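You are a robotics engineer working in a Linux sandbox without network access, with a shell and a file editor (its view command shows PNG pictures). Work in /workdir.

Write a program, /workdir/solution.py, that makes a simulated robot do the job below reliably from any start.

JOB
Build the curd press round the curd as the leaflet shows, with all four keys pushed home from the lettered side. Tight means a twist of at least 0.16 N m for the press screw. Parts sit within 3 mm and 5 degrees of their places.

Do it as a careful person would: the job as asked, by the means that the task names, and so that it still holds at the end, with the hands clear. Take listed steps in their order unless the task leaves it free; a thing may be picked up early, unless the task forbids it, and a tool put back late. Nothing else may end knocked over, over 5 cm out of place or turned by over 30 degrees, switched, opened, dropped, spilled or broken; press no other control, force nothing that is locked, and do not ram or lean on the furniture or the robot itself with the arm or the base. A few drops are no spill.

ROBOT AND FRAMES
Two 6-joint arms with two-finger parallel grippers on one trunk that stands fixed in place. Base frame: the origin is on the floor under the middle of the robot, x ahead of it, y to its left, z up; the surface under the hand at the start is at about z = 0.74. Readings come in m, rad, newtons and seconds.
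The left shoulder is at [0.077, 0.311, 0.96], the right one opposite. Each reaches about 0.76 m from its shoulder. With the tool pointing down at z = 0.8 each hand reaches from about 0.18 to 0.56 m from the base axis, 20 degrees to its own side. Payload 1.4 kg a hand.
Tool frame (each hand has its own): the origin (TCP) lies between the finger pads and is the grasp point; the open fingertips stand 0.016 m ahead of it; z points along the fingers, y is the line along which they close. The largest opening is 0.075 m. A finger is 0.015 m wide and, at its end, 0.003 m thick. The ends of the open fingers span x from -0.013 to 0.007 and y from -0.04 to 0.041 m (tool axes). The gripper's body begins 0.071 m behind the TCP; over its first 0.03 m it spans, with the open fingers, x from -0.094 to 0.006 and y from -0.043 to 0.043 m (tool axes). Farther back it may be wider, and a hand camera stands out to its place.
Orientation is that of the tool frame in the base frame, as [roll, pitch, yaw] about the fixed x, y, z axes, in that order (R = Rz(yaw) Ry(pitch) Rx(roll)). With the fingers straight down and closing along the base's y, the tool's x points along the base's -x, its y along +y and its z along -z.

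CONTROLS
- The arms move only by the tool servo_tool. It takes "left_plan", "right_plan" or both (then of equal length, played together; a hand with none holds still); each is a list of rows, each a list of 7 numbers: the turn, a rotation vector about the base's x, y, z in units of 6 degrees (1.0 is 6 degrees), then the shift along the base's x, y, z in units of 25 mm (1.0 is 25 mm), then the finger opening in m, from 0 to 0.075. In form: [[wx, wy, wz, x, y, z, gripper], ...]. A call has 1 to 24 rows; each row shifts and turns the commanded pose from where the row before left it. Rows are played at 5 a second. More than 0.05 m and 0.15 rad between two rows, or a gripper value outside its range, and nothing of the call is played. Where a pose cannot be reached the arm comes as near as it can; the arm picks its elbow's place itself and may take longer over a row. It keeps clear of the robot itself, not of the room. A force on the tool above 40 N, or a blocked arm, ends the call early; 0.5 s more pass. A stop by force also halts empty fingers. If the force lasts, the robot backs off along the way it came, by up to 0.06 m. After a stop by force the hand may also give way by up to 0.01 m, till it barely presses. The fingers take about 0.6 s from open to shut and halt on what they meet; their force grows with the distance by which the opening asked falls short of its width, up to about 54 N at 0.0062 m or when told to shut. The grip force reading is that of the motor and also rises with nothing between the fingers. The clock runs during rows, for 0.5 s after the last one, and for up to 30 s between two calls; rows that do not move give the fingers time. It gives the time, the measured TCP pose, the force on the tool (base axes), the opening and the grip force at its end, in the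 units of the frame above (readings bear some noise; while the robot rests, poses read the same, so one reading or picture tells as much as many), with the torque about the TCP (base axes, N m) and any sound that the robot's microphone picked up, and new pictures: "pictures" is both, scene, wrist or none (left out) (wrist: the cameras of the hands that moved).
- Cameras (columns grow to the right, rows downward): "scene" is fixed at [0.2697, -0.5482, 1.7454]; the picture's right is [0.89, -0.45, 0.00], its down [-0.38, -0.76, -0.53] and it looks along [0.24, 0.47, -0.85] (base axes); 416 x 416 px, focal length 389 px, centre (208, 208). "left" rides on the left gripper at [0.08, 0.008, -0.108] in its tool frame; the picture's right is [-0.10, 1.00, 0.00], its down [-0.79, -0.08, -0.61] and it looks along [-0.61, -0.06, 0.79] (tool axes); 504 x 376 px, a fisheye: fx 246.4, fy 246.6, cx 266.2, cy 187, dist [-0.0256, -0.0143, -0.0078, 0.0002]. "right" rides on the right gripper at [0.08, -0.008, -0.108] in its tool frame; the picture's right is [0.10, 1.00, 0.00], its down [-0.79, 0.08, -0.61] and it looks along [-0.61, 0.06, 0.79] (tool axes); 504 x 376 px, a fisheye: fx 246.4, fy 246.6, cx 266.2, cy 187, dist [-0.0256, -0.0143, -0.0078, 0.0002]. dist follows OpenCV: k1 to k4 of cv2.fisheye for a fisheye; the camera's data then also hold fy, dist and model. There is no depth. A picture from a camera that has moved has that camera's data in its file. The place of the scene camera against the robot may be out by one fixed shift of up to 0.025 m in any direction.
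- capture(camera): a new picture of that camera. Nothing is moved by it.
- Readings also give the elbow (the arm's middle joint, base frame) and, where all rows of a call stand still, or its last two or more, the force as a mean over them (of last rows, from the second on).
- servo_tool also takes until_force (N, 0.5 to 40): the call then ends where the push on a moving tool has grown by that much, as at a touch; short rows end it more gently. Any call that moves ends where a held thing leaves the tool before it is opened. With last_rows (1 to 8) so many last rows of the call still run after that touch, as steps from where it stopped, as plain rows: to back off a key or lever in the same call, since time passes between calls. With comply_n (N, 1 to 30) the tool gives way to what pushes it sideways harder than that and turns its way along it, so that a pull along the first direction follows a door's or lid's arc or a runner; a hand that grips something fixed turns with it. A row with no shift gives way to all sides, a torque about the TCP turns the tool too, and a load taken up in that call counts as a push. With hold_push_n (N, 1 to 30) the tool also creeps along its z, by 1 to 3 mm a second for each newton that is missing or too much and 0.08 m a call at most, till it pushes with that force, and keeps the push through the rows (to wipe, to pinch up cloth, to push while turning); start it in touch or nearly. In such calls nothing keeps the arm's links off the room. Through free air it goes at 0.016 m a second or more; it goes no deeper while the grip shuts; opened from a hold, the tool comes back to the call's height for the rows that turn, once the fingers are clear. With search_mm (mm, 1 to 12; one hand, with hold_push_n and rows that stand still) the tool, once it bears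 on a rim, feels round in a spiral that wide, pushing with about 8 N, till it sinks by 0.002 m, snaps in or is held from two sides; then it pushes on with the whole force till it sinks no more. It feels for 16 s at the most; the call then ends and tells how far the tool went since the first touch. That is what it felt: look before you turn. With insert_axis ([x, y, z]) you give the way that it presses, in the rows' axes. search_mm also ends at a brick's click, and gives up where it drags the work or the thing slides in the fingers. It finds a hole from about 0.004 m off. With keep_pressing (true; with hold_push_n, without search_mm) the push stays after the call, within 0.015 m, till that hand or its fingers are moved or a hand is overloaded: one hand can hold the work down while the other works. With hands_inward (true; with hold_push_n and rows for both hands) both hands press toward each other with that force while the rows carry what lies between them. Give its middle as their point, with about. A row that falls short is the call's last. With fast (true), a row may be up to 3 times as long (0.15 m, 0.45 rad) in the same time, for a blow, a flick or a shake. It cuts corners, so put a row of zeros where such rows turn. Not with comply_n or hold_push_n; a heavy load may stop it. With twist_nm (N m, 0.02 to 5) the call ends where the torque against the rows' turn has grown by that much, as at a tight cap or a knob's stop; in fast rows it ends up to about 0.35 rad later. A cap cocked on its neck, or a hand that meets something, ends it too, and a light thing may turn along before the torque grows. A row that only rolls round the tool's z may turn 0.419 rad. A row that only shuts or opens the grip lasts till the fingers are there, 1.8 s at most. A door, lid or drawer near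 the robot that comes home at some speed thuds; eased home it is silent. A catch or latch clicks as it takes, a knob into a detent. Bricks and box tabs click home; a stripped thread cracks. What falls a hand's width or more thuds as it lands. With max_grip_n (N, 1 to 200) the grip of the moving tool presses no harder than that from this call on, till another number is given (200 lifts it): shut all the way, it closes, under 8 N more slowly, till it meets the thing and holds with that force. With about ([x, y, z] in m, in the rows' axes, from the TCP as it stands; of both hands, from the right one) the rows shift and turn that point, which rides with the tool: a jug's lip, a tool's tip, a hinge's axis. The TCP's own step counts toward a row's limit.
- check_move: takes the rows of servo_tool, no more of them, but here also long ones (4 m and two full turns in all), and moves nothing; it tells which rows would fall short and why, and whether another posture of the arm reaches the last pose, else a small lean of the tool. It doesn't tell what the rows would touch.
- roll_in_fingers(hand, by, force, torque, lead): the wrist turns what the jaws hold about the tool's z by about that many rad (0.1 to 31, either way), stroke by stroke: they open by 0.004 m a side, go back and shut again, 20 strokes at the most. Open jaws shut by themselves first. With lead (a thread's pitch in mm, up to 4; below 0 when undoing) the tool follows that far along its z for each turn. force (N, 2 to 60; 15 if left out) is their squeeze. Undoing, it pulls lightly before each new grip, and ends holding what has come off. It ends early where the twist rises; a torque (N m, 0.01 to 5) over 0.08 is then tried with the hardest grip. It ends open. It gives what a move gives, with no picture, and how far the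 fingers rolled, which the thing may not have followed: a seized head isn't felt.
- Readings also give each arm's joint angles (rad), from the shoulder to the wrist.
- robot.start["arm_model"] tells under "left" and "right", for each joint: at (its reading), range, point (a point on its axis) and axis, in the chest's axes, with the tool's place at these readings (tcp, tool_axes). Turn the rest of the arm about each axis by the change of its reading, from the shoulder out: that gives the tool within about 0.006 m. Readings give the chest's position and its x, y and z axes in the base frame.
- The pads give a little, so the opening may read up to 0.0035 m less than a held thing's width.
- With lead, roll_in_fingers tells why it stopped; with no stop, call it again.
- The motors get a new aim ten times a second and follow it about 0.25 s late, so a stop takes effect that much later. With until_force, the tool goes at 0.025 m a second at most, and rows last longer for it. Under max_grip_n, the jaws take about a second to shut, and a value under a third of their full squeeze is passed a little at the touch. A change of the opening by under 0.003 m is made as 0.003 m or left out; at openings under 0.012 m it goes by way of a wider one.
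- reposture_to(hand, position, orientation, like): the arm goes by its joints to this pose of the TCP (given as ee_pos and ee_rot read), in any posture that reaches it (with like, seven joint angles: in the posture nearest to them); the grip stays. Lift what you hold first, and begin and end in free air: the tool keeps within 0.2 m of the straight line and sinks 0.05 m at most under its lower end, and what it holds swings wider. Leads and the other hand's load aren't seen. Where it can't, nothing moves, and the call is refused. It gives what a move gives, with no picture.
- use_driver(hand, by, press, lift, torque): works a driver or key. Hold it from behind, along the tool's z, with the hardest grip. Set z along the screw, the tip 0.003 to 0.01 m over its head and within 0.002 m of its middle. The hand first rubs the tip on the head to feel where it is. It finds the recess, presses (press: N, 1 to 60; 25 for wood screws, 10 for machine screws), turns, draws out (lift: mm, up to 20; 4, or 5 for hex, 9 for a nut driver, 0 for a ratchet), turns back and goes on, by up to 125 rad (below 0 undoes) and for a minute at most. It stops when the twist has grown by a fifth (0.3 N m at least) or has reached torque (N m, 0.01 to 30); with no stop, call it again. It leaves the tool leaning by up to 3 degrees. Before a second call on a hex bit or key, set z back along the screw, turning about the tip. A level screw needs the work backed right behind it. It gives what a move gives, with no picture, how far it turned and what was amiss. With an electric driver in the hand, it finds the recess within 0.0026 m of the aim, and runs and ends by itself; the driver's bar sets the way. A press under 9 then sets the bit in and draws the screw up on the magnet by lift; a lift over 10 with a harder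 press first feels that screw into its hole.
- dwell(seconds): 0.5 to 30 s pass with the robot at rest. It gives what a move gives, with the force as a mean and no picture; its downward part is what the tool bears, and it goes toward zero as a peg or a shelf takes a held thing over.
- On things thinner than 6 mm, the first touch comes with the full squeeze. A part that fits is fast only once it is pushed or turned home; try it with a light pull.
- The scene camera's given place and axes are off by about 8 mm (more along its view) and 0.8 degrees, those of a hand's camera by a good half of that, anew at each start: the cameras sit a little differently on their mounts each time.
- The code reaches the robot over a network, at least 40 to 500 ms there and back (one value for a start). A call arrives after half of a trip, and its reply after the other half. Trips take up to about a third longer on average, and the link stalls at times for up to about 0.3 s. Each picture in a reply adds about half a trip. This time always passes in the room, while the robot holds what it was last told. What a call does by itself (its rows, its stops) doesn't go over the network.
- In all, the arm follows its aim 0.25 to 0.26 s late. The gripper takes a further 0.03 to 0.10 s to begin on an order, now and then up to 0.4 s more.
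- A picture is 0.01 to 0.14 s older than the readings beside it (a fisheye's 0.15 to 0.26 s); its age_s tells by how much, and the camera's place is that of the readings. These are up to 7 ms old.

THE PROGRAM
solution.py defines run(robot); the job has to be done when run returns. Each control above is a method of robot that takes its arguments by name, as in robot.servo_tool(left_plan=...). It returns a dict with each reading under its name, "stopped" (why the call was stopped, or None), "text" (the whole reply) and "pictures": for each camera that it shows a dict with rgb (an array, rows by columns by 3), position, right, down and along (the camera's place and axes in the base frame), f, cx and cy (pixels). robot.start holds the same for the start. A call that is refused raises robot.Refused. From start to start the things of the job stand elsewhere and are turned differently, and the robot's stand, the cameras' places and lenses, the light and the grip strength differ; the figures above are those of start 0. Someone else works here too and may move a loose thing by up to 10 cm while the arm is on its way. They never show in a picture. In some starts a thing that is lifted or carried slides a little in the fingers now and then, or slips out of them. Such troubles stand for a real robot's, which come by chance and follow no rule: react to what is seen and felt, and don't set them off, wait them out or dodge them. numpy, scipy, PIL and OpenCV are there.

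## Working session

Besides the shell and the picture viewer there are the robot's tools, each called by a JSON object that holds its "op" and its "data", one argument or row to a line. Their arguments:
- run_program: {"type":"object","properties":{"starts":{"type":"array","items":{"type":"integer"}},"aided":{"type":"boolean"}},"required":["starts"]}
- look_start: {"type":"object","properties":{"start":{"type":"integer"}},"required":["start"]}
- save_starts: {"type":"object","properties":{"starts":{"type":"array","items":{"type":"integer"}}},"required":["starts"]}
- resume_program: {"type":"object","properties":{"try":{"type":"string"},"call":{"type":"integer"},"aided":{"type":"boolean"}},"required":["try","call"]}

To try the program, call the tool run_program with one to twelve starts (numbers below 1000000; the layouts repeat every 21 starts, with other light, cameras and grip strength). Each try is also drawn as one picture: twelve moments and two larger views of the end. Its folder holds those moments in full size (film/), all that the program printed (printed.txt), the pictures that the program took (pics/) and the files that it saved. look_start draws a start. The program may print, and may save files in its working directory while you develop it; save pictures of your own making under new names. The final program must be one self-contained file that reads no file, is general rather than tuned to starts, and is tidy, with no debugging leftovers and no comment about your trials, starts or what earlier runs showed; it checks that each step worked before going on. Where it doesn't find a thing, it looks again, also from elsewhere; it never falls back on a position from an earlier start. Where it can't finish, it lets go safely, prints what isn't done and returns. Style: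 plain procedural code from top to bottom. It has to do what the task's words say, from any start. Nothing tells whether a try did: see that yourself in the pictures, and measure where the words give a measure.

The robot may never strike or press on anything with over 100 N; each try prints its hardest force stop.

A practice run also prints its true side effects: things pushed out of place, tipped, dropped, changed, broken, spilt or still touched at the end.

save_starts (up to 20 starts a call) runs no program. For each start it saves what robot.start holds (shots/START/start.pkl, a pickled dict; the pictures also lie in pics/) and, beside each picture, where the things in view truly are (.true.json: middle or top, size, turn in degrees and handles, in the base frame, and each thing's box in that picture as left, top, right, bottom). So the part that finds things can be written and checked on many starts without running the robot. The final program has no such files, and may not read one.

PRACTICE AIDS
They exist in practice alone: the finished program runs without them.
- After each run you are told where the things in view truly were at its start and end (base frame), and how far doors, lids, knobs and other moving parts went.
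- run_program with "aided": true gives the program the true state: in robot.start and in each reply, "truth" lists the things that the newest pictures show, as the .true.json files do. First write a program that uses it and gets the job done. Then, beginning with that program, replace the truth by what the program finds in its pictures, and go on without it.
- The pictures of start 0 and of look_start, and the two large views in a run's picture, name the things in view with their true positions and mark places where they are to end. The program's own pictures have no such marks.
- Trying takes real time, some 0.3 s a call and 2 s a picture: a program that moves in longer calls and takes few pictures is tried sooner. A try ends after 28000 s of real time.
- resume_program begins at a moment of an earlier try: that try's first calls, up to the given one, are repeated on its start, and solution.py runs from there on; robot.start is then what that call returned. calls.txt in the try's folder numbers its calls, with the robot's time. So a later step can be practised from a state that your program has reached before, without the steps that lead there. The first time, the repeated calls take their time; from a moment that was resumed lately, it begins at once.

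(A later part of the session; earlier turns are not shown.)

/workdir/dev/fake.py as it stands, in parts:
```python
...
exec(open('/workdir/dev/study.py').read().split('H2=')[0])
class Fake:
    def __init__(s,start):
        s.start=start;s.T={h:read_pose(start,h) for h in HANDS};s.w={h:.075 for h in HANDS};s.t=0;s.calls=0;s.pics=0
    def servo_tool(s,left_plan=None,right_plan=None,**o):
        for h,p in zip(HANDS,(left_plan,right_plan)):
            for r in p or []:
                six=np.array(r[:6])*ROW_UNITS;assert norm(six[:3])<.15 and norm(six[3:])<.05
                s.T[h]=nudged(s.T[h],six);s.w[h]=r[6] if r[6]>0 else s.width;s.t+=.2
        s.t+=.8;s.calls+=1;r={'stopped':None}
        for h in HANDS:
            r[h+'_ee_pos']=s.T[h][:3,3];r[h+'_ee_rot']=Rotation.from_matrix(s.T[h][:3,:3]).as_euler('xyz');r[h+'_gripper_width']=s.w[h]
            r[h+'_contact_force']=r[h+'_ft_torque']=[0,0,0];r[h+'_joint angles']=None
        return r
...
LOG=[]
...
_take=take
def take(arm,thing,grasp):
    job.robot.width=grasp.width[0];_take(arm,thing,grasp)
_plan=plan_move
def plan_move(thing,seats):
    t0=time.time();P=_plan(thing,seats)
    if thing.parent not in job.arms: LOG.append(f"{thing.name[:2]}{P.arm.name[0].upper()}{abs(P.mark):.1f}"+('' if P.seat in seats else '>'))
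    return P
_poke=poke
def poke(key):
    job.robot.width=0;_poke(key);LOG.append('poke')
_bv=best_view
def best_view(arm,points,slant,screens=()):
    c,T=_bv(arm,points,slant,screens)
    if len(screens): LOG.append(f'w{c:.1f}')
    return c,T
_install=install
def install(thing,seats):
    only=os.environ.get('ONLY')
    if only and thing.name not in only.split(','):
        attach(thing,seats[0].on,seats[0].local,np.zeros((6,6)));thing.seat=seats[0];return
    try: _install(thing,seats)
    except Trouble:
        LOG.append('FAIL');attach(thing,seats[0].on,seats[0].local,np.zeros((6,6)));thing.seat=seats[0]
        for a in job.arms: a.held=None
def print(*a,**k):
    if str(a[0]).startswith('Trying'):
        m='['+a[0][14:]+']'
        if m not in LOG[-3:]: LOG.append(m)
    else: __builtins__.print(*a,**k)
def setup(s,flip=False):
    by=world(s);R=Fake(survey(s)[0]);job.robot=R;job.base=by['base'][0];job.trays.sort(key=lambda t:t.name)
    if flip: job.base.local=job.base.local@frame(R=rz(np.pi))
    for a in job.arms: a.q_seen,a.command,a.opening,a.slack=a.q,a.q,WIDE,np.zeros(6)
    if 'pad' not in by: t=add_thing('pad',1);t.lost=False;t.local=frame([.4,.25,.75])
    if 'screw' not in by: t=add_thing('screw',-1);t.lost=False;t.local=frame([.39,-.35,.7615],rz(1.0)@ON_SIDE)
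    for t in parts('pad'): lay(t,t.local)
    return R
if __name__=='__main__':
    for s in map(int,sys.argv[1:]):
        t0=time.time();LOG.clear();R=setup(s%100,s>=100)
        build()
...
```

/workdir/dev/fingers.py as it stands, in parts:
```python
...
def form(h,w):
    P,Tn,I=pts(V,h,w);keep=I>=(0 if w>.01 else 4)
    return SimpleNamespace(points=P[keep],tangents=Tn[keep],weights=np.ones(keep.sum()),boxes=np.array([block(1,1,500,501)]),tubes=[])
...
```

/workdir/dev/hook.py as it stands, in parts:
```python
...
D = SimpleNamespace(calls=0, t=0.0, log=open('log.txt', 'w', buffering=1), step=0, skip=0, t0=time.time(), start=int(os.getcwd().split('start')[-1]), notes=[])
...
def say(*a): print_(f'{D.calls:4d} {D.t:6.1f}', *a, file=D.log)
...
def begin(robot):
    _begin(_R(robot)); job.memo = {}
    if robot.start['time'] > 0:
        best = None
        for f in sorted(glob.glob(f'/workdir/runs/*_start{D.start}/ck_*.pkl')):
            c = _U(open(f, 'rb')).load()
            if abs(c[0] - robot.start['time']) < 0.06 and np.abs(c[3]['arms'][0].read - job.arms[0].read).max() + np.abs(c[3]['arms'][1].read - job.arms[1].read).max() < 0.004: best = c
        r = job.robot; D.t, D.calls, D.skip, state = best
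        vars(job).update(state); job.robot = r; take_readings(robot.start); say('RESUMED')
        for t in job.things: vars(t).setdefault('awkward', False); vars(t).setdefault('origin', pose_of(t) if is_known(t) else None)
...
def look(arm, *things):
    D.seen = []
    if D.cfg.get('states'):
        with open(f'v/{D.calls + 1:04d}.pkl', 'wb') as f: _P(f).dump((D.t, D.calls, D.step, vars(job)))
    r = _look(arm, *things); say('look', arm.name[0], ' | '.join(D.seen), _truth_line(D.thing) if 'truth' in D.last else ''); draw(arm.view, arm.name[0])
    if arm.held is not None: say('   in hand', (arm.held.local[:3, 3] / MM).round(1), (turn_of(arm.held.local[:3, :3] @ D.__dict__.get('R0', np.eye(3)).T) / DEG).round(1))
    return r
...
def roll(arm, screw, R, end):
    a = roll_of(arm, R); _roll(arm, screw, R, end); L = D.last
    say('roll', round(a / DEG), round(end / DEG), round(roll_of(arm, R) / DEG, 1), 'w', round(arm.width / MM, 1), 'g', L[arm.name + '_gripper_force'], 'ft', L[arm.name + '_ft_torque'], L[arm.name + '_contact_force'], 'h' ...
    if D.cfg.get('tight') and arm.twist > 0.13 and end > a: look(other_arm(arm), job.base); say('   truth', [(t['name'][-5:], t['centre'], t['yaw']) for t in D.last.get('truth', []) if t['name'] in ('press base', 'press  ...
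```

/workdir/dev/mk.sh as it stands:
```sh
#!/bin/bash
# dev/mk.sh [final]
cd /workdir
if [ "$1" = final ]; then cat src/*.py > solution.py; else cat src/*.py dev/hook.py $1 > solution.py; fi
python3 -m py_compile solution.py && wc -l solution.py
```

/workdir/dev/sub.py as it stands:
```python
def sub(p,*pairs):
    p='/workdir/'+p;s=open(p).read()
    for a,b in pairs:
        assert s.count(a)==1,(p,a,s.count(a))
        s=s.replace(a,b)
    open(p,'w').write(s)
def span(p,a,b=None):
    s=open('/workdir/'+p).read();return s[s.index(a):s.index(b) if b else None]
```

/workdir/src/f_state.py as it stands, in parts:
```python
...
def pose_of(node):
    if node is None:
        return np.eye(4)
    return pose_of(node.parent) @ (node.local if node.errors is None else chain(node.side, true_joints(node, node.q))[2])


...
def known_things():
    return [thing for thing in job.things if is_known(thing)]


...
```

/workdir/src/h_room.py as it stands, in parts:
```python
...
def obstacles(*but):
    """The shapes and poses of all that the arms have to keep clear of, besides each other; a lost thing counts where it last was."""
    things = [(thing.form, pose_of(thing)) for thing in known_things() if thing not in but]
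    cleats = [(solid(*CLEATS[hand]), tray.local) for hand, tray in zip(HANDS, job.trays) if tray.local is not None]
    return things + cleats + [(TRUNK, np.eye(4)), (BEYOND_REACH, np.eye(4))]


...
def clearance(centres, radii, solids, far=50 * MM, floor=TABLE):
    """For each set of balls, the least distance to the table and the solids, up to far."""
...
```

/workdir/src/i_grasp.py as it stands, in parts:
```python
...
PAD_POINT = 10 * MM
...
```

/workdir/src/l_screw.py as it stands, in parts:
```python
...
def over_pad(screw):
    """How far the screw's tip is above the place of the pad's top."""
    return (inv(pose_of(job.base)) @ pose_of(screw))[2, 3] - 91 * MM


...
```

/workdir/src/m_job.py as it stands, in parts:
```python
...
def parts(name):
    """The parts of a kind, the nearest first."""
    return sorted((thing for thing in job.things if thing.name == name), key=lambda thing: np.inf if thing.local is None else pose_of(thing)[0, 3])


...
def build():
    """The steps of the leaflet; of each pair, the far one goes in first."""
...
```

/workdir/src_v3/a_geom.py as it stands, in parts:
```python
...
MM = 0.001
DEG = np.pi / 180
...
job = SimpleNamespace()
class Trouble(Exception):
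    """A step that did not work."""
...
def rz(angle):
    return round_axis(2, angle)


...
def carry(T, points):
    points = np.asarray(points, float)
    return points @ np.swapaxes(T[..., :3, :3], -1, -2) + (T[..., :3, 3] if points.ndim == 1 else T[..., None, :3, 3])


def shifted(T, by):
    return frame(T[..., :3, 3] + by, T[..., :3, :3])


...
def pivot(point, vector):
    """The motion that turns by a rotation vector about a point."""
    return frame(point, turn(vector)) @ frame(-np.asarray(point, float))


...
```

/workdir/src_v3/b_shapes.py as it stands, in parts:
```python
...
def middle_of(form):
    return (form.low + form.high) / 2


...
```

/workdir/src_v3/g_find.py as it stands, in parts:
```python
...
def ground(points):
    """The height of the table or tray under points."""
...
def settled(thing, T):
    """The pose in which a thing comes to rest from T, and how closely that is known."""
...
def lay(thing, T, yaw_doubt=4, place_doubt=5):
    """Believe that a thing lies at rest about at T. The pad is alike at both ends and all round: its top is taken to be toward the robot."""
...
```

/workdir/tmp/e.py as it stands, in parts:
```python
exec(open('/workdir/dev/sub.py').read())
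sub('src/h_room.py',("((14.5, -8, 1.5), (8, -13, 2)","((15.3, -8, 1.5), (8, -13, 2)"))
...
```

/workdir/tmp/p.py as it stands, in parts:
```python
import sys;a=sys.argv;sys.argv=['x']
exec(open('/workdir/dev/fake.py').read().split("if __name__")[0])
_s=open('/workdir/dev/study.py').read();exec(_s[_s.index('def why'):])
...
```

```bash
cd /workdir; python3 - <<'EOF'
s=open('dev/fake.py').read()
s=s.replace("class Fake:\n","class Fake:\n    class Refused(Exception): pass\n")
s=s.replace("r[h+'_contact_force']=r[h+'_ft_torque']=[0,0,0]","r[h+'_contact_force']=r[h+'_ft_torque']=[0,0,.4*(s.screw is not None and over_pad(s.screw)<0)]")
s=s.replace("s.t=0;s.calls=0","s.screw=None;s.t=0;s.calls=0")
s=s.replace("""    job.robot.width=grasp.width[0];_take(arm,thing,grasp)
""","""    job.robot.width=grasp.width[0]
    if STRESS and thing.name in LOOSE and not hasattr(thing,'moved') and RNG.random()<.6:
        thing.moved=True
        for _ in range(200):
            d=RNG.uniform(.03,.1)*rz(RNG.uniform(0,7))@X;T=pose_of(thing);c=carry(T,middle_of(thing.form))
            U=settled(thing,shifted(pivot(c,Z*RNG.normal(0,.3))@T,d))[0];p=carry(U,thing.form.points[::3])
            if clearance(p+2*MM*Z,0,obstacles(thing,*job.trays),floor=0)>4*MM and .27<(c+d)[0]<.6 and p[:,0].min()>.22 and abs((c+d)[1])<.52 and np.ptp(ground(p))==0:
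                lay(thing,U);thing.seat=None;LOG.append('mv');raise Trouble('m')
    _take(arm,thing,grasp)
    if STRESS:
        p=PAD_POINT*Z;k=.3 if thing.name in('base','beam') else 1
        thing.local=shifted(pivot(p,RNG.normal(0,[.5,3,.5])*DEG*k)@thing.local,RNG.normal(0,[1.2,.2,1.2])*MM)
STRESS=int(os.environ.get('STRESS',0));LOOSE=('curd','plate','follower','pad','beam','screw')
def seek(thing): thing.lost=False
def agreement(thing,T): return 1.0
_tighten=tighten
def tighten(screw):
    job.robot.screw=screw;return _tighten(screw)
""")
s=s.replace("""    for t in parts('pad'): lay(t,t.local)
""","""    for t in parts('pad'): lay(t,t.local)
    for a in job.arms if STRESS else (): a.errors[:6]=RNG.normal(0,1.3*DEG,6)
""")
s=s.replace("t0=time.time();LOG.clear();R=setup","RNG=np.random.default_rng(s+1000*STRESS);t0=time.time();LOG.clear();R=setup")
s=s.replace("        build()\n","        try: build()\n        except Trouble as e: LOG.append('FAIL '+str(e))\n")
s=s.replace("    except Trouble:\n        LOG.append('FAIL');","    except Trouble:\n        dump(f'/workdir/tmp/fail_{STRESS}_{CUR}_{thing.name[:3]}.pkl',thing,seats);LOG.append('FAIL');")
s=s.replace("RNG=np.random","CUR=s;RNG=np.random")
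s=s.replace("def setup(s","""def dump(p,thing,seats):
    import pickle
    pickle.dump(([(t.name,pose_of(t)) for t in known_things()],known_things().index(thing),[a.errors for a in job.arms],getattr(thing,'origin',None)),open(p,'wb'))
def setup(s""")
s=s.replace("if m not in LOG[-3:]: LOG.append(m)","if m not in LOG[-3:] and m!='[m]': LOG.append(m)")
s=s.replace("    if len(screens): LOG.append(f'w{c:.1f}')","    if len(screens) and c>5: LOG.append(f'w{c:.1f}')")
open('dev/fake.py','w').write(s)
EOF
cat dev/det.py | head -5 | cut -c1-200; dev/mk.sh; (time python3 dev/fake.py 3) 2>&1 | tail -20
```

```text
exec(open('/workdir/dev/truth.py').read())
NAME={'press base':'base','drain plate':'plate','curd block':'curd','grooved board':'side board','end board':'end board','press follower':'follower','thrust pad':'pad','press upright':'upright','long 
def detect_all(s,log=True):
    S=survey(s);fresh(S[0]);t0=time.time()
    job.trays=[add_thing(h+' tray') for h in HANDS];V={h:[] for h in HANDS}
2476 solution.py
3 baL0.1 plL0.7 cuL0.0 siL0.6 siL1.1 w5.2 enL0.2 w5.0 enL0.8 foL0.0 paL2.2> paL0.7 w5.7 upR0.5 upR0.4 loR0.7 poke loR0.3 w5.3 poke beR0.8 w5.5 shR0.5 poke shR0.2 w5.2 poke scR0.5 | 1081s 475c 230p cpu69

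real	1m10.838s
user	1m10.060s
sys	0m0.364s
```

```bash
cd /workdir; python3 - <<'EOF'
exec(open('dev/sub.py').read())
sub('dev/hook.py',("    if D.cfg.get('tight') and arm.twist > 0.13 and end > a: look(", "    D.n = getattr(D, 'n', 0) + (arm.twist > 0.13)\n    if D.cfg.get('tight') and D.n > 40: raise Trouble('dev stop')\n    if D.cfg.get('tight') and arm.twist > 0.13 and end > a: look("))
EOF
echo '{"tries":5,"states":false,"tight":1.0,"strokes":17}' > dev/cfg.json; dev/mk.sh; mkdir -p tmp; (STRESS=1 nohup nice python3 dev/fake.py $(seq 0 19) > tmp/stress1.txt 2>&1; STRESS=2 nohup nice python3 dev/fake.py $(seq 100 119) > tmp/stress2.txt 2>&1 ) > /dev/null 2>&1 &
sleep 1
```

```text
2478 solution.py
```

{"op": "resume_program", "data": {
  "try": "017_start4",
  "call": 556,
  "aided": true
}}

```text
start 4: the program ran to its end; ended at 1144 s after 0 calls; force stops 0; side effects: none; picture: runs/018_start4/film.png
truly, at the start (base frame, m): press base middle [0.512, -0.022, 0.762], turned -85.0 degrees; drain plate middle [0.469, 0.373, 0.755], turned 4.0 degrees; curd block middle [0.361, 0.361, 0.77], turned -95.0 degrees; grooved board middle [0.61, 0.352, 0.787], turned -89.0 degrees; end board middle [0.613, 0.197, 0.781], turned -89.0 degrees; press upright middle [0.546, -0.303, 0.763], turned 96.0 degrees; grooved board middle [0.555, 0.351, 0.787], turned -89.0 degrees; end board middle [0.558, 0.196, 0.781], turned -89.0 degrees; press upright middle [0.494, -0.301, 0.763], turned 96.0 degrees; long key middle [0.422, -0.219, 0.758], turned -92.0 degrees; long key middle [0.42, -0.269, 0.758], turned -92.0 degrees; short key middle [0.395, -0.318, 0.758], turned -92.0 degrees; short key middle [0.393, -0.368, 0.758], turned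 -92.0 degrees; press follower middle [0.492, 0.213, 0.765], turned -66.0 degrees; thrust pad middle [0.398, 0.168, 0.759], turned -49.0 degrees; press beam middle [0.601, -0.342, 0.761], turned -92.0 degrees
truly, at the end (base frame, m): press base middle [0.418, 0.002, 0.762], turned -15.0 degrees; drain plate middle [0.418, 0.002, 0.787], turned -14.0 degrees; curd block middle [0.419, 0.001, 0.813], turned -15.0 degrees; grooved board middle [0.427, 0.038, 0.81], turned 165.0 degrees; end board middle [0.369, 0.015, 0.816], turned -105.0 degrees; press upright middle [0.322, 0.027, 0.841], turned -15.0 degrees; grooved board middle [0.408, -0.035, 0.81], turned -15.0 degrees; end board middle [0.466, -0.011, 0.816], turned -105.0 degrees; press upright middle [0.515, -0.024, 0.841], turned -15.0 degrees; long key middle [0.313, -0.004, 0.766], turned -15.0 degrees; long key middle [0.507, -0.055, 0.766], turned -15.0 degrees; short key middle [0.319, 0.016, 0.911], turned -16.0 degrees; short key middle [0.512, -0.035, 0.911], turned -17.0 degrees; press follower middle [0.419, 0.002, 0.848], turned -15.0 degrees; thrust pad middle [0.419, 0.002, 0.866], turned -150.0 degrees; press beam middle [0.418, 0.001, 0.896], turned -15.0 degrees
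Traceback (most recent call last):
  File "solution.py", line 2465, in run
    try: _run(robot)
         ~~~~^^^^^^^
  File "solution.py", line 2314, in run
    begin(robot)
    ~~~~~^^^^^^^
  File "solution.py", line 2380, in begin
    r = job.robot; D.t, D.calls, D.skip, state = best
                   ^^^^^^^^^^^^^^^^^^^^^^^^^^^
TypeError: cannot unpack non-iterable NoneType object

 calls 0 t 0 real 3118
```

```bash
cd /workdir; python3 - <<'EOF'
exec(open('dev/sub.py').read())
a=span('dev/hook.py',"            if abs(c[0] - robot.start['time']) < 0.06","        r = job.robot; D.t")
sub('dev/hook.py',(a,"""            e = abs(c[0] - robot.start['time']) / 5 + 20 * (np.abs(c[3]['arms'][0].read - job.arms[0].read).max() + np.abs(c[3]['arms'][1].read - job.arms[1].read).max())
            if best is None or e < least: best, least, which = c, e, f
        say('resume from', which, least, robot.start['time'], best[0])
"""))
EOF
dev/mk.sh; cat tmp/stress1.txt | cut -c1-260
```

```text
2480 solution.py
0 baL0.0 plL0.7 cuL0.0 mv cuL0.0 siL0.2 siL0.5 w5.1 enL0.2 w5.1 enL0.3 foL0.0 mv foL0.0 paL0.6 upR2.7 upR0.4 loR0.3 poke loR0.3 w5.7 poke beR0.2 mv beR0.8 w5.7 shR1.2> shR0.5 poke shR0.2 poke scR0.5 mv scR0.9 | 1050s 465c 228p cpu53
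1 baL0.0 plL0.6 mv plL0.6 plL0.6 plL0.6 cuL0.0 mv cuL0.0 siL0.7 siL1.2 w5.1 enL0.2 w5.0 enL1.0 foL0.0 mv foL0.0 paL1.2> mv paL0.8 w5.7 upR1.9 upR0.4 loR0.7 poke loR0.3 poke beR0.2 mv beR0.2 w5.5 shR0.5 poke shR0.2 w5.1 poke scR0.5 mv scR0.9 | 1087s 485c 235p c
2 baR0.2 plL0.7 mv plL0.6 cuL0.0 siL0.7 siL1.3 w5.1 enL0.3 w5.0 enL1.2 foL0.0 mv foL0.0 paL1.3> mv paL0.8 upR0.5 upR0.8 upR0.4 loR0.3 poke loR0.3 w5.4 poke beR1.5 mv beR0.7 w5.4 shR0.5 poke shR1.2 poke scR1.3 | 1054s 466c 228p cpu62
3 baL0.1 plL0.6 plL0.6 cuL0.0 mv cuL0.0 siL0.6 siL1.1 w5.2 enL0.2 w5.1 enL0.8 foL0.0 w5.0 paL2.1> paL0.7 upR0.5 upR0.4 loR0.7 poke loR0.3 w5.3 poke beR0.8 w5.5 shR0.5 poke shR0.2 w5.1 poke scR0.5 | 1093s 486c 235p cpu72
4 baL0.1 plL0.6 w5.1 cuL0.0 siL0.7 siL1.3 w5.2 enL0.2 enL1.2 foL0.0 paL0.6 upR0.4 upR0.5 loR0.3 poke loR0.3 w5.3 poke beR0.8 w5.4 shR0.5 poke shR0.3 poke scR0.5 | 1003s 450c 223p cpu44
5 baR0.3 plL1.6 cuL0.0 siL0.4 siL1.1 w5.1 enL0.3 enL0.9 foL0.0 mv foL0.0 paL0.8 upR1.5> upL0.4 upR0.4 loR0.5 poke loR0.3 w5.4 poke beR2.8 mv beR0.2 w5.4 shR0.5 poke shR0.2 w5.3 poke scR0.5 | 1062s 469c 228p cpu64
6 baR0.3 plL0.6 mv plL0.8 plL0.6 cuL0.0 mv cuL0.0 siL0.3 siL1.0 w5.2 enL0.3 enL0.8 foL0.0 mv foL0.0 paL2.2> mv paL2.2> paL2.4> paL2.4> paL2.4> paL2.4> paL2.4> paL2.4> paL2.4> paL2.4> FAIL upR0.5 upR1.0 loR0.3 poke loR0.3 w5.6 poke beR1.2 mv beR0.6 w5.4 shR0.5 
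7 baL0.0 plL0.8 cuL0.0 mv cuL0.0 siL0.3 siL0.2 w5.1 enL0.2 w5.0 enL0.2 foL0.0 mv foL0.0 paL1.0 mv paL1.1 upR2.2 upR2.8 upR2.8 upR2.8 upR0.4 upR0.4 loR1.2 w5.7 poke loR1.0 w5.0 poke beR0.2 w5.4 shR1.2> shR0.5 poke shR0.2 w5.2 poke scR0.5 | 1137s 512c 248p cpu75
8 baL0.0 plL0.7 mv plL0.8 plL0.6 cuL0.0 siL0.2 siL0.2 w5.1 enL0.2 w5.1 enL0.2 foL0.0 mv foL0.0 paL0.6 mv paL0.6 upR6.5> upR6.5> upR6.5> upR6.5> upR6.5> upR6.5> upR6.5> upR6.5> upR6.5> upR6.5> FAIL upR0.5 loR0.3 poke loR0.3 w5.6 poke beR0.2 mv beR0.2 w5.4 shR0.
9 baR0.0 plL1.5 mv plL0.6 cuL0.0 siL0.3 siL1.1 w5.1 enL0.2 enL0.8 foL0.0 mv foL0.0 w5.1 paL0.6 mv paL0.6 upR1.0> upL0.4 upR0.5 loR0.3 poke loR0.3 w5.4 poke beR1.3 w5.7 shR0.5 poke shR0.2 poke scR0.5 | 1047s 467c 228p cpu54
10 baR0.0 plL0.6 mv plL2.3> plL0.6 cuL0.0 mv cuL0.0 siL0.4 siL1.1 w5.1 enL0.2 w5.1 enL0.8 foL0.2 mv foL0.1 paL0.8 w5.6 upR6.5> upR6.5> upR6.5> upR6.5> upR6.5> upR6.5> upR6.5> upR6.5> upR6.5> upR6.5> FAIL upR0.4 loR0.3 poke loR0.3 w5.3 poke beR0.7 mv beR0.2 w5.
11 baL1.3 plL0.7 mv plL0.6 cuL0.0 siL0.2 siL0.9 siL0.2 siL0.2 w5.2 enL0.2 w5.0 enL0.8 foL0.0 paL2.2> paL0.7 upR0.4 upR0.4 loR0.3 poke loR0.3 w5.5 poke beR0.7 w5.5 shR0.5 poke shR0.2 shR0.2 w5.4 poke scR0.0 | 1126s 506c 245p cpu86
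12 baL0.5> baR0.0 plL0.7 cuL0.4 siL0.6 siL0.2 w5.1 enL0.3 enL0.3 foL0.0 mv foL0.0 w5.2 paL2.7> paL7.0> mv paL7.0> paR2.5> paR0.8 w6.0 upR2.7 upR0.4 loR1.0 poke loR1.0 w5.1 poke beR0.2 mv beR0.2 w5.4 shR1.3> shR0.5 poke shR0.3 w5.2 poke scR0.5 mv scR0.9 w5.0 | 
13 baR0.5 plL0.6 mv plL0.6 cuL0.0 mv cuL0.0 siL0.2 siL0.2 w5.1 enL0.2 enL0.2 foL0.0 mv foL0.0 paL0.6 mv paL0.6 w5.8 upR2.2 upR2.2 upR2.3 upR0.4 loR0.3 poke loR0.3 w5.4 poke beR0.2 mv beR0.2 w5.5 shR1.3> shR0.5 poke shR0.3 w5.3 poke scR0.5 | 1100s 496c 240p cpu
14 baL0.5> baR0.0 plL0.6 cuL0.0 mv cuL0.0 siL0.3 siL0.9 enL0.2 enL0.8 foL0.0 mv foL0.0 w5.2 paL2.2> mv paL2.9> paL0.7 w5.8 upR1.3> upR0.7 upR0.4 loR0.5 poke loR0.3 w5.0 poke beR2.3 w5.6 shR0.5 poke shR0.3 poke scR0.5 | 1120s 497c 240p cpu109
15 baR0.0 plL0.8 cuL0.0 mv cuL0.0 siL0.2 siL0.9 w5.1 enL0.2 w5.0 enL0.7 foL0.0 mv foL0.0 paL0.6 mv paL0.6 w5.4 upR6.5> upR6.5> upL1.1> upL0.4 upR1.2 upR0.4 loR0.3 poke loR0.3 w5.4 poke beR0.2 w5.4 shR0.5 poke shR0.2 poke scR0.6 mv scR0.9 | 1153s 508c 243p cpu8
16 baL0.0 plL0.6 mv plL0.8 cuL0.0 mv cuL0.0 siL0.2 siL0.2 w5.2 enL0.2 w5.1 enL0.3 foL0.0 paL0.6 upR6.5> upR6.5> upR6.5> upR6.5> upR6.5> upR6.5> upR6.5> upR6.5> upR6.5> upR6.5> FAIL upR0.4 upR0.4 loR1.2 poke loR1.1 poke beR0.2 mv beR0.7 w5.4 shR1.3> shR0.5 poke
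17 baR0.2 plL0.7 mv plL0.6 cuL0.0 mv cuL0.3 siL0.4 siL1.1 w5.1 enL0.2 enL1.2 foL0.0 mv foL0.0 paL0.7 upR1.0> upL0.4 upR1.1 loR0.3 poke loR0.3 w5.6 poke beR0.2 mv beR0.2 w5.5 shR0.5 poke shR0.2 w5.3 poke scR0.5 mv scR0.9 | 1065s 473c 230p cpu48
18 baL0.1 plL0.6 cuL0.0 siL1.2 siL1.7> siL0.2 w5.1 enL0.7 w5.0 enL1.6 foL0.0 mv foL0.0 w5.0 paL0.6 w5.8 upR0.4 upR0.4 loR0.6 poke loR0.3 w5.6 poke beR1.5 w5.5 shR0.5 poke shR0.2 w5.4 poke scR0.5 | 1088s 478c 230p cpu71
19 baR0.0 plL0.6 cuL0.0 siL0.2 siL0.2 w5.2 enL0.2 w5.0 enL0.2 foL0.0 paL0.7 w5.8 upR6.5> upR6.5> upR6.5> upR6.5> upR6.5> upR6.5> upR6.5> upR6.5> upR6.5> upR6.5> FAIL upR1.1 loR1.1 poke loR0.4 w5.7 poke beR0.2 mv beR0.2 w5.4 shR1.3> shR0.5 poke shR0.2 w5.4 poke
```

{"op": "resume_program", "data": {
  "try": "017_start4",
  "call": 556,
  "aided": true
}}

```text
start 4: the program ran to its end; ended at 1144 s after 0 calls; force stops 0; side effects: none; picture: runs/019_start4/film.png
truly, at the start (base frame, m): press base middle [0.512, -0.022, 0.762], turned -85.0 degrees; drain plate middle [0.469, 0.373, 0.755], turned 4.0 degrees; curd block middle [0.361, 0.361, 0.77], turned -95.0 degrees; grooved board middle [0.61, 0.352, 0.787], turned -89.0 degrees; end board middle [0.613, 0.197, 0.781], turned -89.0 degrees; press upright middle [0.546, -0.303, 0.763], turned 96.0 degrees; grooved board middle [0.555, 0.351, 0.787], turned -89.0 degrees; end board middle [0.558, 0.196, 0.781], turned -89.0 degrees; press upright middle [0.494, -0.301, 0.763], turned 96.0 degrees; long key middle [0.422, -0.219, 0.758], turned -92.0 degrees; long key middle [0.42, -0.269, 0.758], turned -92.0 degrees; short key middle [0.395, -0.318, 0.758], turned -92.0 degrees; short key middle [0.393, -0.368, 0.758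], turned -92.0 degrees; press follower middle [0.492, 0.213, 0.765], turned -66.0 degrees; thrust pad middle [0.398, 0.168, 0.759], turned -49.0 degrees; press beam middle [0.601, -0.342, 0.761], turned -92.0 degrees
truly, at the end (base frame, m): press base middle [0.418, 0.002, 0.762], turned -15.0 degrees; grooved board middle [0.427, 0.038, 0.81], turned 165.0 degrees; end board middle [0.369, 0.015, 0.816], turned -105.0 degrees; press upright middle [0.322, 0.027, 0.841], turned -15.0 degrees; grooved board middle [0.408, -0.035, 0.81], turned -15.0 degrees; end board middle [0.466, -0.011, 0.816], turned -105.0 degrees; press upright middle [0.515, -0.024, 0.841], turned -15.0 degrees; long key middle [0.313, -0.004, 0.766], turned -15.0 degrees; long key middle [0.507, -0.055, 0.766], turned -15.0 degrees; short key middle [0.319, 0.016, 0.911], turned -16.0 degrees; short key middle [0.512, -0.035, 0.911], turned -17.0 degrees; press follower middle [0.419, 0.002, 0.848], turned -15.0 degrees; thrust pad middle [0.419, 0.002, 0.866], turned -150.0 degrees; press beam middle [0.418, 0.001, 0.896], turned -15.0 degrees; press screw middle [0.418, 0.001, 0.92], turned 79.0 degrees; mould parts board middle [0.487, 0.28, 0.752], turned -85.0 degrees
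Traceback (most recent call last):
  File "solution.py", line 2467, in run
    try: _run(robot)
         ~~~~^^^^^^^
  File "solution.py", line 2314, in run
    begin(robot)
    ~~~~~^^^^^^^
  File "solution.py", line 2379, in begin
    e = abs(c[0] - robot.start['time']) / 5 + 20 * (np.abs(c[3]['arms'][0].read - job.arms[0].read).max() + np.abs(c[3]['arms'][1].read - job.arms[1].read).max())
                                                           ^^^^^^^^^^^^^^^^^^^^
AttributeError: 'Node' object has no attribute 'read'

 calls 0 t 0 real 3
```

```bash
cd /workdir; python3 - <<'EOF'
exec(open('dev/sub.py').read())
sub('dev/hook.py',("""        for f in sorted(glob.glob(f'/workdir/runs/*_start{D.start}/ck_*.pkl')):
""","""        for f in sorted(glob.glob(f'/workdir/runs/{D.cfg["from"]}_start{D.start}/ck_*.pkl')):
"""))
EOF
echo '{"tries":5,"states":false,"tight":1.0,"strokes":17,"from":"017"}' > dev/cfg.json; dev/mk.sh; ls runs/017_start4/ck_05*
```

```text
2480 solution.py
runs/017_start4/ck_0500.pkl
runs/017_start4/ck_0518.pkl
runs/017_start4/ck_0528.pkl
runs/017_start4/ck_0539.pkl
runs/017_start4/ck_0558.pkl
```

{"op": "resume_program", "data": {
  "try": "017_start4",
  "call": 556,
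  "aided": true
}}

```text
start 4: the program ran to its end; ended at 1609 s after 249 calls; force stops 0; side effects: none; picture: runs/020_start4/film.png
truly, at the start (base frame, m): press base middle [0.512, -0.022, 0.762], turned -85.0 degrees; drain plate middle [0.469, 0.373, 0.755], turned 4.0 degrees; curd block middle [0.361, 0.361, 0.77], turned -95.0 degrees; grooved board middle [0.61, 0.352, 0.787], turned -89.0 degrees; end board middle [0.613, 0.197, 0.781], turned -89.0 degrees; press upright middle [0.546, -0.303, 0.763], turned 96.0 degrees; grooved board middle [0.555, 0.351, 0.787], turned -89.0 degrees; end board middle [0.558, 0.196, 0.781], turned -89.0 degrees; press upright middle [0.494, -0.301, 0.763], turned 96.0 degrees; long key middle [0.422, -0.219, 0.758], turned -92.0 degrees; long key middle [0.42, -0.269, 0.758], turned -92.0 degrees; short key middle [0.395, -0.318, 0.758], turned -92.0 degrees; short key middle [0.393, -0.368, 0.758], turned -92.0 degrees; press follower middle [0.492, 0.213, 0.765], turned -66.0 degrees; thrust pad middle [0.398, 0.168, 0.759], turned -49.0 degrees; press beam middle [0.601, -0.342, 0.761], turned -92.0 degrees
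truly, at the end (base frame, m): press base middle [0.44, -0.023, 0.762], turned -33.0 degrees; grooved board middle [0.461, 0.009, 0.81], turned 147.0 degrees; end board middle [0.398, 0.003, 0.816], turned -123.0 degrees; press upright middle [0.356, 0.031, 0.841], turned -33.0 degrees; grooved board middle [0.42, -0.055, 0.81], turned -33.0 degrees; end board middle [0.482, -0.05, 0.816], turned -123.0 degrees; press upright middle [0.524, -0.077, 0.841], turned -33.0 degrees; long key middle [0.338, 0.004, 0.766], turned -33.0 degrees; long key middle [0.507, -0.104, 0.766], turned -33.0 degrees; short key middle [0.343, 0.012, 0.911], turned -35.0 degrees; short key middle [0.51, -0.098, 0.911], turned -35.0 degrees; press follower middle [0.442, -0.022, 0.848], turned -33.0 degrees; thrust pad middle [0.442, -0.022, 0.866], turned -167.0 degrees; press beam middle [0.44, -0.024, 0.896], turned -33.0 degrees; press screw middle [0.44, -0.024, 0.909], turned 61.0 degrees; frame parts board middle [0.49, -0.337, 0.755], turned -92.0 degrees
 calls 807 t 1609 real 1728
```

```bash
cd /workdir; head -3 runs/020_start4/log.txt | cut -c1-150; grep -v "look l" runs/020_start4/log.txt | sed -e 's/; the commanded.*//' -e 's/base 0.*| screw/screw/' -e 's/ (left hand)//' | cut -c1-150 | sed -n '8,62p'
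```

```text
   0    0.0 resume from /workdir/runs/017_start4/ck_0558.pkl 0.08425508004913596 1143.9 1143.9
 558 1143.9 RESUMED
 558 1143.9 ===== 18 tighten
 562 1156.9 look r screw 0.74/330/4 d0.3,0.2 T [  0.1  -1.3 135.5] est [  0.6   0.3 134.9] tilt 0 yaw 94.0
 564 1163.3 move r at [421.  -3. 956.] len 35 err [ 1.  -0.3  0.4] w 40.3
 565 1164.5 fingers r 18.0 -> 18.2 F 0.0 moved [-0.2 -1.1 -1.2]
 566 1168.6 roll 71 198 197.7 w 18.2 g 1.3 ft [-0.07, 0.0, 0.02] [2.2, 1.6, 1.4] h 12.2
 567 1170.1 roll 198 180 180.1 w 18.2 g 2.0 ft [0.09, 0.0, -0.01] [-6.8, -5.4, -0.3] h 11.6
 568 1171.8 fingers r 75.0 -> 74.9 F 0.1 moved [-0.3  0.5 -0.2]
 570 1179.2 move r at [420.  -3. 956.] len 2 err [-0.1 -0.   0.5] w 74.9
 571 1179.2 look r screw 0.70/396/0 d0.1,0.0 T [  1.   -1.1 135.5] est [  0.7   0.  134.3] tilt 0 yaw -21.0
 573 1184.4 fingers r 18.0 -> 16.6 F 5.0 moved [ 0.2 -0.7  0.8]
 575 1191.0 roll 0 198 197.5 w 17.6 g 0.9 ft [0.01, 0.08, 0.08] [1.7, 1.1, 1.6] h 11.6
 576 1192.5 roll 197 179 180.0 w 17.6 g 1.3 ft [-0.03, 0.05, -0.02] [-2.3, -1.6, -0.9] h 10.6
 577 1193.7 fingers r 75.0 -> 74.9 F 0.0 moved [ 0.1 -0.4 -2. ]
 579 1201.1 move r at [420.  -3. 954.] len 1 err [ 0.1 -0.1 -0. ] w 74.9
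 580 1201.1 look r screw 0.70/319/0 d0.1,0.1 T [  0.8  -0.1 134.5] est [  1.    0.  133.4] tilt 0 yaw 160.0
 582 1207.3 fingers r 18.0 -> 16.6 F 5.5 moved [ 0.2 -0.8  0.7]
 584 1214.4 roll 0 198 197.6 w 17.0 g 3.5 ft [-0.1, 0.11, 0.09] [3.4, 2.4, 1.4] h 10.7
 585 1215.9 roll 198 180 180.0 w 16.6 g 3.1 ft [-0.04, 0.06, -0.1] [-2.3, -1.7, -0.5] h 9.7
 586 1217.2 fingers r 75.0 -> 74.9 F 0.2 moved [-0.1  0.9 -1.6]
 588 1224.6 move r at [420.  -3. 953.] len 2 err [-0.6  0.6 -0.5] w 74.9
 589 1224.6 look r screw 0.68/317/0 d0.1,0.1 T [  0.8  -0.1 133.5] est [  1.3  -0.1 132.4] tilt 0 yaw -16.0
 591 1229.3 fingers r 18.0 -> 17.9 F 0.3 moved [0.8 0.2 0.5]
 593 1235.9 roll 0 198 197.7 w 18.2 g 1.5 ft [-0.04, -0.04, 0.05] [-0.4, 1.2, -0.4] h 9.6
 594 1237.4 roll 198 180 180.0 w 18.2 g 1.6 ft [0.02, 0.1, -0.06] [2.2, 1.1, 0.5] h 8.6
 595 1238.7 fingers r 75.0 -> 74.6 F 0.1 moved [-0.   0.2 -0.3]
 597 1246.1 move r at [420.  -4. 951.] len 1 err [-1.2 -0.2 -1.1] w 74.6
 598 1246.1 look r screw 0.67/321/0 d0.1,0.1 T [  0.8  -0.1 132.5] est [  1.3  -0.1 131.4] tilt 0 yaw 161.0
 600 1251.5 fingers r 18.0 -> 17.0 F 5.9 moved [ 0.5 -0.8  0.7]
 602 1258.1 roll 0 198 197.5 w 17.6 g 1.1 ft [-0.03, 0.01, 0.04] [0.7, 0.7, 1.0] h 8.6
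 603 1259.6 roll 197 179 179.7 w 17.6 g 1.6 ft [0.08, 0.03, -0.04] [-2.0, -2.0, -0.3] h 7.6
 604 1260.9 fingers r 75.0 -> 74.6 F 0.1 moved [ 0.4 -0.5 -2.5]
 606 1268.3 move r at [420.  -3. 949.] len 2 err [-0.4  0.7 -1.7] w 74.6
 607 1268.3 look r screw 0.70/319/0 d0.1,0.1 T [  0.8  -0.1 131.5] est [  1.4  -0.  130.5] tilt 0 yaw -17.0
 609 1278.5 fingers r 18.0 -> 18.2 F 0.9 moved [ 0.9 -0.7  0.2]
 611 1285.1 roll 0 198 197.3 w 18.2 g 1.3 ft [-0.04, -0.02, 0.0] [2.9, 1.9, 1.8] h 7.7
 612 1286.6 roll 197 179 179.9 w 18.2 g 1.5 ft [-0.01, -0.01, -0.13] [-7.6, -4.6, -0.5] h 6.7
 613 1287.9 fingers r 75.0 -> 74.9 F 0.0 moved [-0.7  1.3 -2.5]
 615 1295.3 move r at [420.  -2. 949.] len 2 err [-0.9  1.1 -1.6] w 74.9
 616 1295.3 look r screw 0.67/323/0 d0.1,0.1 T [  0.8  -0.1 130.5] est [  1.4  -0.1 129.7] tilt 0 yaw 161.0
 618 1301.1 fingers r 18.0 -> 17.9 F 0.9 moved [ 0.6 -1.5 -0.1]
 620 1307.7 roll 0 198 197.5 w 17.9 g 0.8 ft [-0.06, 0.01, 0.03] [1.8, 1.4, 1.7] h 6.8
 621 1309.2 roll 198 180 180.0 w 17.9 g 1.3 ft [-0.02, -0.01, -0.06] [-1.6, -1.4, 0.4] h 5.8
 622 1310.5 fingers r 75.0 -> 74.6 F 0.1 moved [-0.4  0.6 -3. ]
 624 1317.9 move r at [422.  -3. 948.] len 2 err [ 0.8  0.2 -1.7] w 74.6
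 625 1317.9 look r screw 0.67/322/0 d0.1,0.1 T [  0.8  -0.1 129.5] est [  1.5  -0.2 128.6] tilt 0 yaw -18.0
 627 1327.9 fingers r 18.0 -> 18.6 F 0.6 moved [-0.7 -0.8  0.9]
 629 1334.5 roll 0 198 197.6 w 17.9 g 1.1 ft [0.02, -0.06, 0.05] [-1.6, -0.1, -1.8] h 5.7
 630 1336.1 roll 198 180 179.8 w 18.2 g 1.7 ft [0.01, 0.02, -0.07] [-0.9, -1.4, 1.1] h 4.7
 631 1337.8 fingers r 75.0 -> 74.9 F 0.1 moved [-0.5  0.2  0.6]
 633 1345.2 move r at [420.  -4. 947.] len 4 err [-0.6 -0.1 -1.4] w 74.9
 634 1345.2 look r screw 0.65/321/0 d0.1,0.1 T [  0.8  -0.1 128.5] est [  1.4  -0.3 127.7] tilt 0 yaw 161.0
 636 1350.5 fingers r 18.0 -> 17.9 F 1.1 moved [-0.4 -0.6  0.8]
 638 1357.2 roll 0 198 197.6 w 17.9 g 1.7 ft [-0.07, 0.06, 0.09] [5.3, 3.4, 1.9] h 4.7
 639 1358.7 roll 198 180 179.9 w 17.9 g 1.5 ft [0.03, 0.06, -0.05] [-1.4, -1.2, -0.5] h 3.8
 640 1360.0 fingers r 75.0 -> 74.9 F 0.0 moved [-0.2  0.1 -0.6]
 642 1367.4 move r at [420.  -3. 946.] len 2 err [-0.4  0.9 -0.9] w 74.9
```

```bash
cd /workdir; awk '$1>=644' runs/020_start4/log.txt | grep -v "look l base [0-9./]* d[0-9.,]* T\|look l base.*screw\|move" | sed -e 's/; the commanded.*//' -e 's/base 0.*| screw/screw/' -e 's/ (right hand)//' -e "s/[()']//g" -e 's/\[[-0-9.]*, [-0-9.]*, \([-0-9.]*\)\], /\1 /g' -e 's/ft \[[-0-9.]*, [-0-9.]*, \([-0-9.]*\)\]/ft \1/' | awk '{ $2=""; print }' | awk '!/roll/ || $(NF-5)+0>0.09 || NR%4==0' | cut -c1-130 | tail -n +12 | head -120
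```

```text
696  roll 124 134 133.5 w 17.9 g 1.6 ft 0.1 [1.6, 1.9, 1.1] h 1.7
700  roll 162 172 171.1 w 17.9 g 2.0 ft 0.08 [2.6, 2.1, 0.7] h 1.7
703  roll 190 198 197.6 w 17.6 g 1.3 ft 0.1 [3.0, 1.7, 1.6] h 1.7
704  roll 198 180 179.8 w 17.6 g 0.9 ft -0.02 [-2.5, -1.5, -0.5] h 0.7
708  look r screw 0.62/316/0 d0.1,0.1 T [ 0.8 -0.1 124.5] est [ 1.6 -0.4 123.6] tilt 0 yaw 162.0
713  roll 19 29 28.1 w 16.6 g 6.7 ft 0.06 [3.6, 4.4, 2.8] h 0.6
716  roll 47 57 55.9 w 16.6 g 6.9 ft 0.21 [-4.7, -6.1, -1.2] h 0.6
717  truth [ base, 0.762 -15.0, lower, 0.848 -15.0, t pad, 0.866 -150.0, beam, 0.896 -16.0, screw, 0.909 97.0]
718  roll 56 66 64.5 w 17.3 g 8.7 ft 0.24 [4.9, 4.4, 3.0] h 0.6
719  truth [ base, 0.762 -15.0, lower, 0.848 -15.0, t pad, 0.866 -150.0, beam, 0.896 -16.0, screw, 0.909 92.0]
720  roll 64 74 72.5 w 17.6 g 10.3 ft 0.24 [-2.3, -2.5, -0.4] h 0.6
721  truth [ base, 0.762 -15.0, lower, 0.848 -15.0, t pad, 0.866 -150.0, beam, 0.896 -16.0, screw, 0.909 86.0]
722  roll 73 83 80.0 w 17.9 g 12.4 ft 0.32 [7.8, 5.9, 4.3] h 0.6
723  truth [ base, 0.762 -15.0, lower, 0.848 -15.0, t pad, 0.866 -150.0, beam, 0.896 -16.0, screw, 0.909 81.0]
724  roll 80 90 87.0 w 19.5 g 8.2 ft 0.38 [-1.1, -2.3, 0.8] h 0.6
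725  truth [ base, 0.762 -15.0, lower, 0.848 -15.0, t pad, 0.866 -150.0, beam, 0.896 -16.0, screw, 0.909 78.0]
726  roll 87 97 92.5 w 21.4 g 23.2 ft 0.66 [-2.4, -2.2, 0.2] h 0.6
727  truth [ base, 0.762 -15.0, lower, 0.848 -15.0, t pad, 0.866 -150.0, beam, 0.896 -16.0, screw, 0.909 77.0]
728  roll 93 103 95.0 w 22.4 g 27.4 ft 1.03 [-1.8, -1.6, 0.2] h 0.6
729  truth [ base, 0.762 -15.0, lower, 0.848 -15.0, t pad, 0.866 -150.0, beam, 0.897 -17.0, screw, 0.909 77.0]
730  roll 95 98 94.3 w 21.8 g 25.7 ft 0.6 [-2.1, -2.1, -0.4] h 0.6
731  truth [ base, 0.762 -15.0, lower, 0.848 -15.0, t pad, 0.866 -150.0, beam, 0.897 -17.0, screw, 0.909 77.0]
732  roll 94 104 96.3 w 22.7 g 30.5 ft 1.12 [-1.9, -1.8, 0.4] h 0.6
733  truth [ base, 0.762 -15.0, lower, 0.848 -15.0, t pad, 0.866 -150.0, beam, 0.897 -17.0, screw, 0.909 77.0]
734  roll 96 99 95.3 w 22.4 g 27.7 ft 0.64 [-3.2, -2.4, -0.7] h 0.6
735  truth [ base, 0.762 -15.0, lower, 0.848 -15.0, t pad, 0.866 -150.0, beam, 0.897 -17.0, screw, 0.909 77.0]
736  roll 95 105 97.0 w 23.0 g 30.8 ft 1.19 [-2.2, -2.5, 0.7] h 0.6
737  truth [ base, 0.762 -15.0, lower, 0.848 -15.0, t pad, 0.866 -150.0, beam, 0.897 -17.0, screw, 0.909 77.0]
738  roll 97 100 96.0 w 22.4 g 28.4 ft 0.62 [0.3, 0.1, 1.3] h 0.6
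739  truth [ base, 0.762 -15.0, lower, 0.848 -15.0, t pad, 0.866 -150.0, beam, 0.897 -17.0, screw, 0.909 77.0]
740  roll 96 106 97.3 w 23.0 g 31.1 ft 1.21 [-1.9, -2.6, 0.6] h 0.6
741  truth [ base, 0.762 -15.0, lower, 0.848 -15.0, t pad, 0.866 -150.0, beam, 0.897 -17.0, screw, 0.909 77.0]
742  roll 97 100 96.3 w 22.4 g 28.7 ft 0.7 [1.4, 2.4, 2.3] h 0.6
743  truth [ base, 0.762 -15.0, lower, 0.848 -15.0, t pad, 0.866 -150.0, beam, 0.897 -17.0, screw, 0.909 77.0]
744  roll 96 106 97.9 w 23.0 g 31.9 ft 1.21 [-3.0, -1.8, 0.7] h 0.6
745  truth [ base, 0.762 -15.0, lower, 0.848 -15.0, t pad, 0.866 -150.0, beam, 0.897 -17.0, screw, 0.909 77.0]
746  roll 98 101 96.8 w 22.7 g 29.1 ft 0.69 [1.9, 1.7, 4.3] h 0.6
747  truth [ base, 0.762 -15.0, lower, 0.848 -15.0, t pad, 0.866 -150.0, beam, 0.897 -17.0, screw, 0.909 77.0]
748  roll 97 107 98.1 w 23.0 g 32.1 ft 1.2 [1.6, 0.7, 2.8] h 0.6
749  truth [ base, 0.762 -15.0, lower, 0.848 -15.0, t pad, 0.866 -150.0, beam, 0.897 -17.0, screw, 0.909 77.0]
750  roll 98 101 96.9 w 22.7 g 28.8 ft 0.79 [2.9, 2.7, 3.0] h 0.6
751  truth [ base, 0.762 -15.0, lower, 0.848 -15.0, t pad, 0.866 -150.0, beam, 0.897 -17.0, screw, 0.909 77.0]
752  roll 97 107 98.4 w 23.0 g 32.4 ft 1.25 [2.5, 1.4, 2.8] h 0.6
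753  truth [ base, 0.762 -15.0, lower, 0.848 -15.0, t pad, 0.866 -150.0, beam, 0.897 -17.0, screw, 0.909 77.0]
754  roll 98 101 97.3 w 22.7 g 29.8 ft 0.76 [9.6, 7.2, 5.3] h 0.6
755  truth [ base, 0.762 -15.0, lower, 0.848 -15.0, t pad, 0.866 -150.0, beam, 0.897 -17.0, screw, 0.909 77.0]
756  roll 97 107 98.7 w 23.0 g 32.1 ft 1.23 [-2.4, -3.6, 2.6] h 0.6
757  truth [ base, 0.762 -15.0, lower, 0.848 -15.0, t pad, 0.866 -150.0, beam, 0.897 -17.0, screw, 0.909 77.0]
758  roll 99 102 97.4 w 22.7 g 29.2 ft 0.69 [-0.9, -1.2, 1.2] h 0.6
759  truth [ base, 0.762 -15.0, lower, 0.848 -15.0, t pad, 0.866 -150.0, beam, 0.897 -17.0, screw, 0.909 77.0]
760  roll 97 107 99.1 w 23.4 g 32.2 ft 1.21 [-6.8, -6.1, -1.2] h 0.6
761  truth [ base, 0.762 -15.0, lower, 0.848 -15.0, t pad, 0.866 -150.0, beam, 0.897 -17.0, screw, 0.909 77.0]
762  roll 99 102 98.0 w 22.7 g 30.7 ft 0.69 [-4.4, -3.2, -1.7] h 0.6
763  truth [ base, 0.762 -15.0, lower, 0.848 -15.0, t pad, 0.866 -150.0, beam, 0.897 -17.0, screw, 0.909 77.0]
764  roll 98 108 99.4 w 23.4 g 33.3 ft 1.31 [-6.6, -6.3, -0.6] h 0.6
765  truth [ base, 0.762 -15.0, lower, 0.848 -15.0, t pad, 0.866 -150.0, beam, 0.897 -17.0, screw, 0.909 77.0]
766  roll 99 102 98.1 w 22.7 g 30.2 ft 0.71 [1.9, 1.6, 2.4] h 0.6
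767  truth [ base, 0.762 -15.0, lower, 0.848 -15.0, t pad, 0.866 -150.0, beam, 0.897 -17.0, screw, 0.909 77.0]
768  roll 98 108 99.5 w 23.4 g 32.8 ft 1.25 [-1.9, -1.4, 0.4] h 0.6
769  truth [ base, 0.762 -15.0, lower, 0.848 -15.0, t pad, 0.866 -150.0, beam, 0.897 -17.0, screw, 0.909 77.0]
770  roll 99 102 98.2 w 22.7 g 30.2 ft 0.71 [7.9, 6.9, 5.5] h 0.6
771  truth [ base, 0.762 -15.0, lower, 0.848 -15.0, t pad, 0.866 -150.0, beam, 0.897 -17.0, screw, 0.909 77.0]
772  roll 98 108 99.7 w 23.4 g 33.1 ft 1.23 [2.2, 1.4, 3.7] h 0.6
773  truth [ base, 0.762 -15.0, lower, 0.848 -15.0, t pad, 0.866 -150.0, beam, 0.897 -17.0, screw, 0.909 77.0]
774  roll 100 103 98.4 w 22.7 g 30.6 ft 0.69 [-1.9, -0.7, 0.4] h 0.6
775  truth [ base, 0.762 -15.0, lower, 0.848 -15.0, t pad, 0.866 -150.0, beam, 0.897 -17.0, screw, 0.909 77.0]
776  roll 98 108 100.0 w 23.4 g 33.9 ft 1.22 [-1.7, -2.4, -0.6] h 0.6
777  truth [ base, 0.762 -15.0, lower, 0.848 -15.0, t pad, 0.866 -150.0, beam, 0.897 -17.0, screw, 0.909 77.0]
778  roll 100 103 99.0 w 23.0 g 31.4 ft 0.7 [1.0, 0.0, 2.5] h 0.6
779  truth [ base, 0.762 -15.0, lower, 0.848 -15.0, t pad, 0.866 -150.0, beam, 0.897 -17.0, screw, 0.909 77.0]
780  roll 99 109 100.4 w 23.4 g 34.1 ft 1.28 [-3.2, -2.6, 1.5] h 0.6
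781  truth [ base, 0.762 -15.0, lower, 0.848 -15.0, t pad, 0.866 -150.0, beam, 0.897 -17.0, screw, 0.909 77.0]
782  roll 100 103 99.2 w 23.0 g 30.7 ft 0.67 [2.3, 2.8, 2.9] h 0.6
783  truth [ base, 0.762 -15.0, lower, 0.848 -15.0, t pad, 0.866 -150.0, beam, 0.897 -17.0, screw, 0.909 77.0]
784  roll 99 109 100.6 w 23.4 g 33.4 ft 1.27 [-0.8, -1.2, 1.7] h 0.6
785  truth [ base, 0.762 -15.0, lower, 0.848 -15.0, t pad, 0.866 -150.0, beam, 0.897 -17.0, screw, 0.909 77.0]
786  STOPPED stopped in row 5: the held thing left the tool
789  look r screw 0.70/316/0 d0.2,0.1 T [ -0.1 -0.4 124.5] est [ 1.2 -0.7 123. ] tilt 0 yaw 94.0
793  roll 71 81 81.5 w 18.6 g 5.0 ft 0.12 [-2.8, -2.4, -0.4] h 0.4
794  roll 81 91 89.5 w 20.5 g 15.6 ft 0.52 [-2.0, -1.4, 0.6] h 0.4
795  truth [ base, 0.762 -15.0, lower, 0.848 -15.0, t pad, 0.866 -150.0, beam, 0.896 -16.0, screw, 0.909 77.0]
796  roll 90 100 94.0 w 22.1 g 28.8 ft 0.96 [-2.3, -2.1, -0.4] h 0.4
797  truth [ base, 0.762 -15.0, lower, 0.848 -15.0, t pad, 0.866 -150.0, beam, 0.896 -17.0, screw, 0.909 77.0]
798  roll 94 104 96.2 w 23.0 g 33.9 ft 1.26 [-1.2, -2.6, -0.1] h 0.4
799  truth [ base, 0.762 -15.0, lower, 0.848 -15.0, t pad, 0.866 -150.0, beam, 0.897 -17.0, screw, 0.909 77.0]
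800  roll 96 99 95.3 w 22.7 g 31.2 ft 0.73 [10.1, 10.4, 2.5] h 0.4
801  truth [ base, 0.762 -15.0, lower, 0.848 -15.0, t pad, 0.866 -150.0, beam, 0.897 -17.0, screw, 0.909 77.0]
802  roll 95 105 96.9 w 23.4 g 34.4 ft 1.37 [0.3, -1.0, 1.0] h 0.4
803  truth [ base, 0.762 -15.0, lower, 0.848 -15.0, t pad, 0.866 -150.0, beam, 0.897 -17.0, screw, 0.909 77.0]
804  roll 97 100 96.0 w 23.0 g 33.1 ft 0.81 [1.0, 0.4, 0.9] h 0.4
804  PRINT Trying again: dev stop
806  STOPPED stopped in row 6: the held thing left the tool
806  PRINT Trying again: the right arm was stopped: stopped in row 6: the held thing left the tool
```

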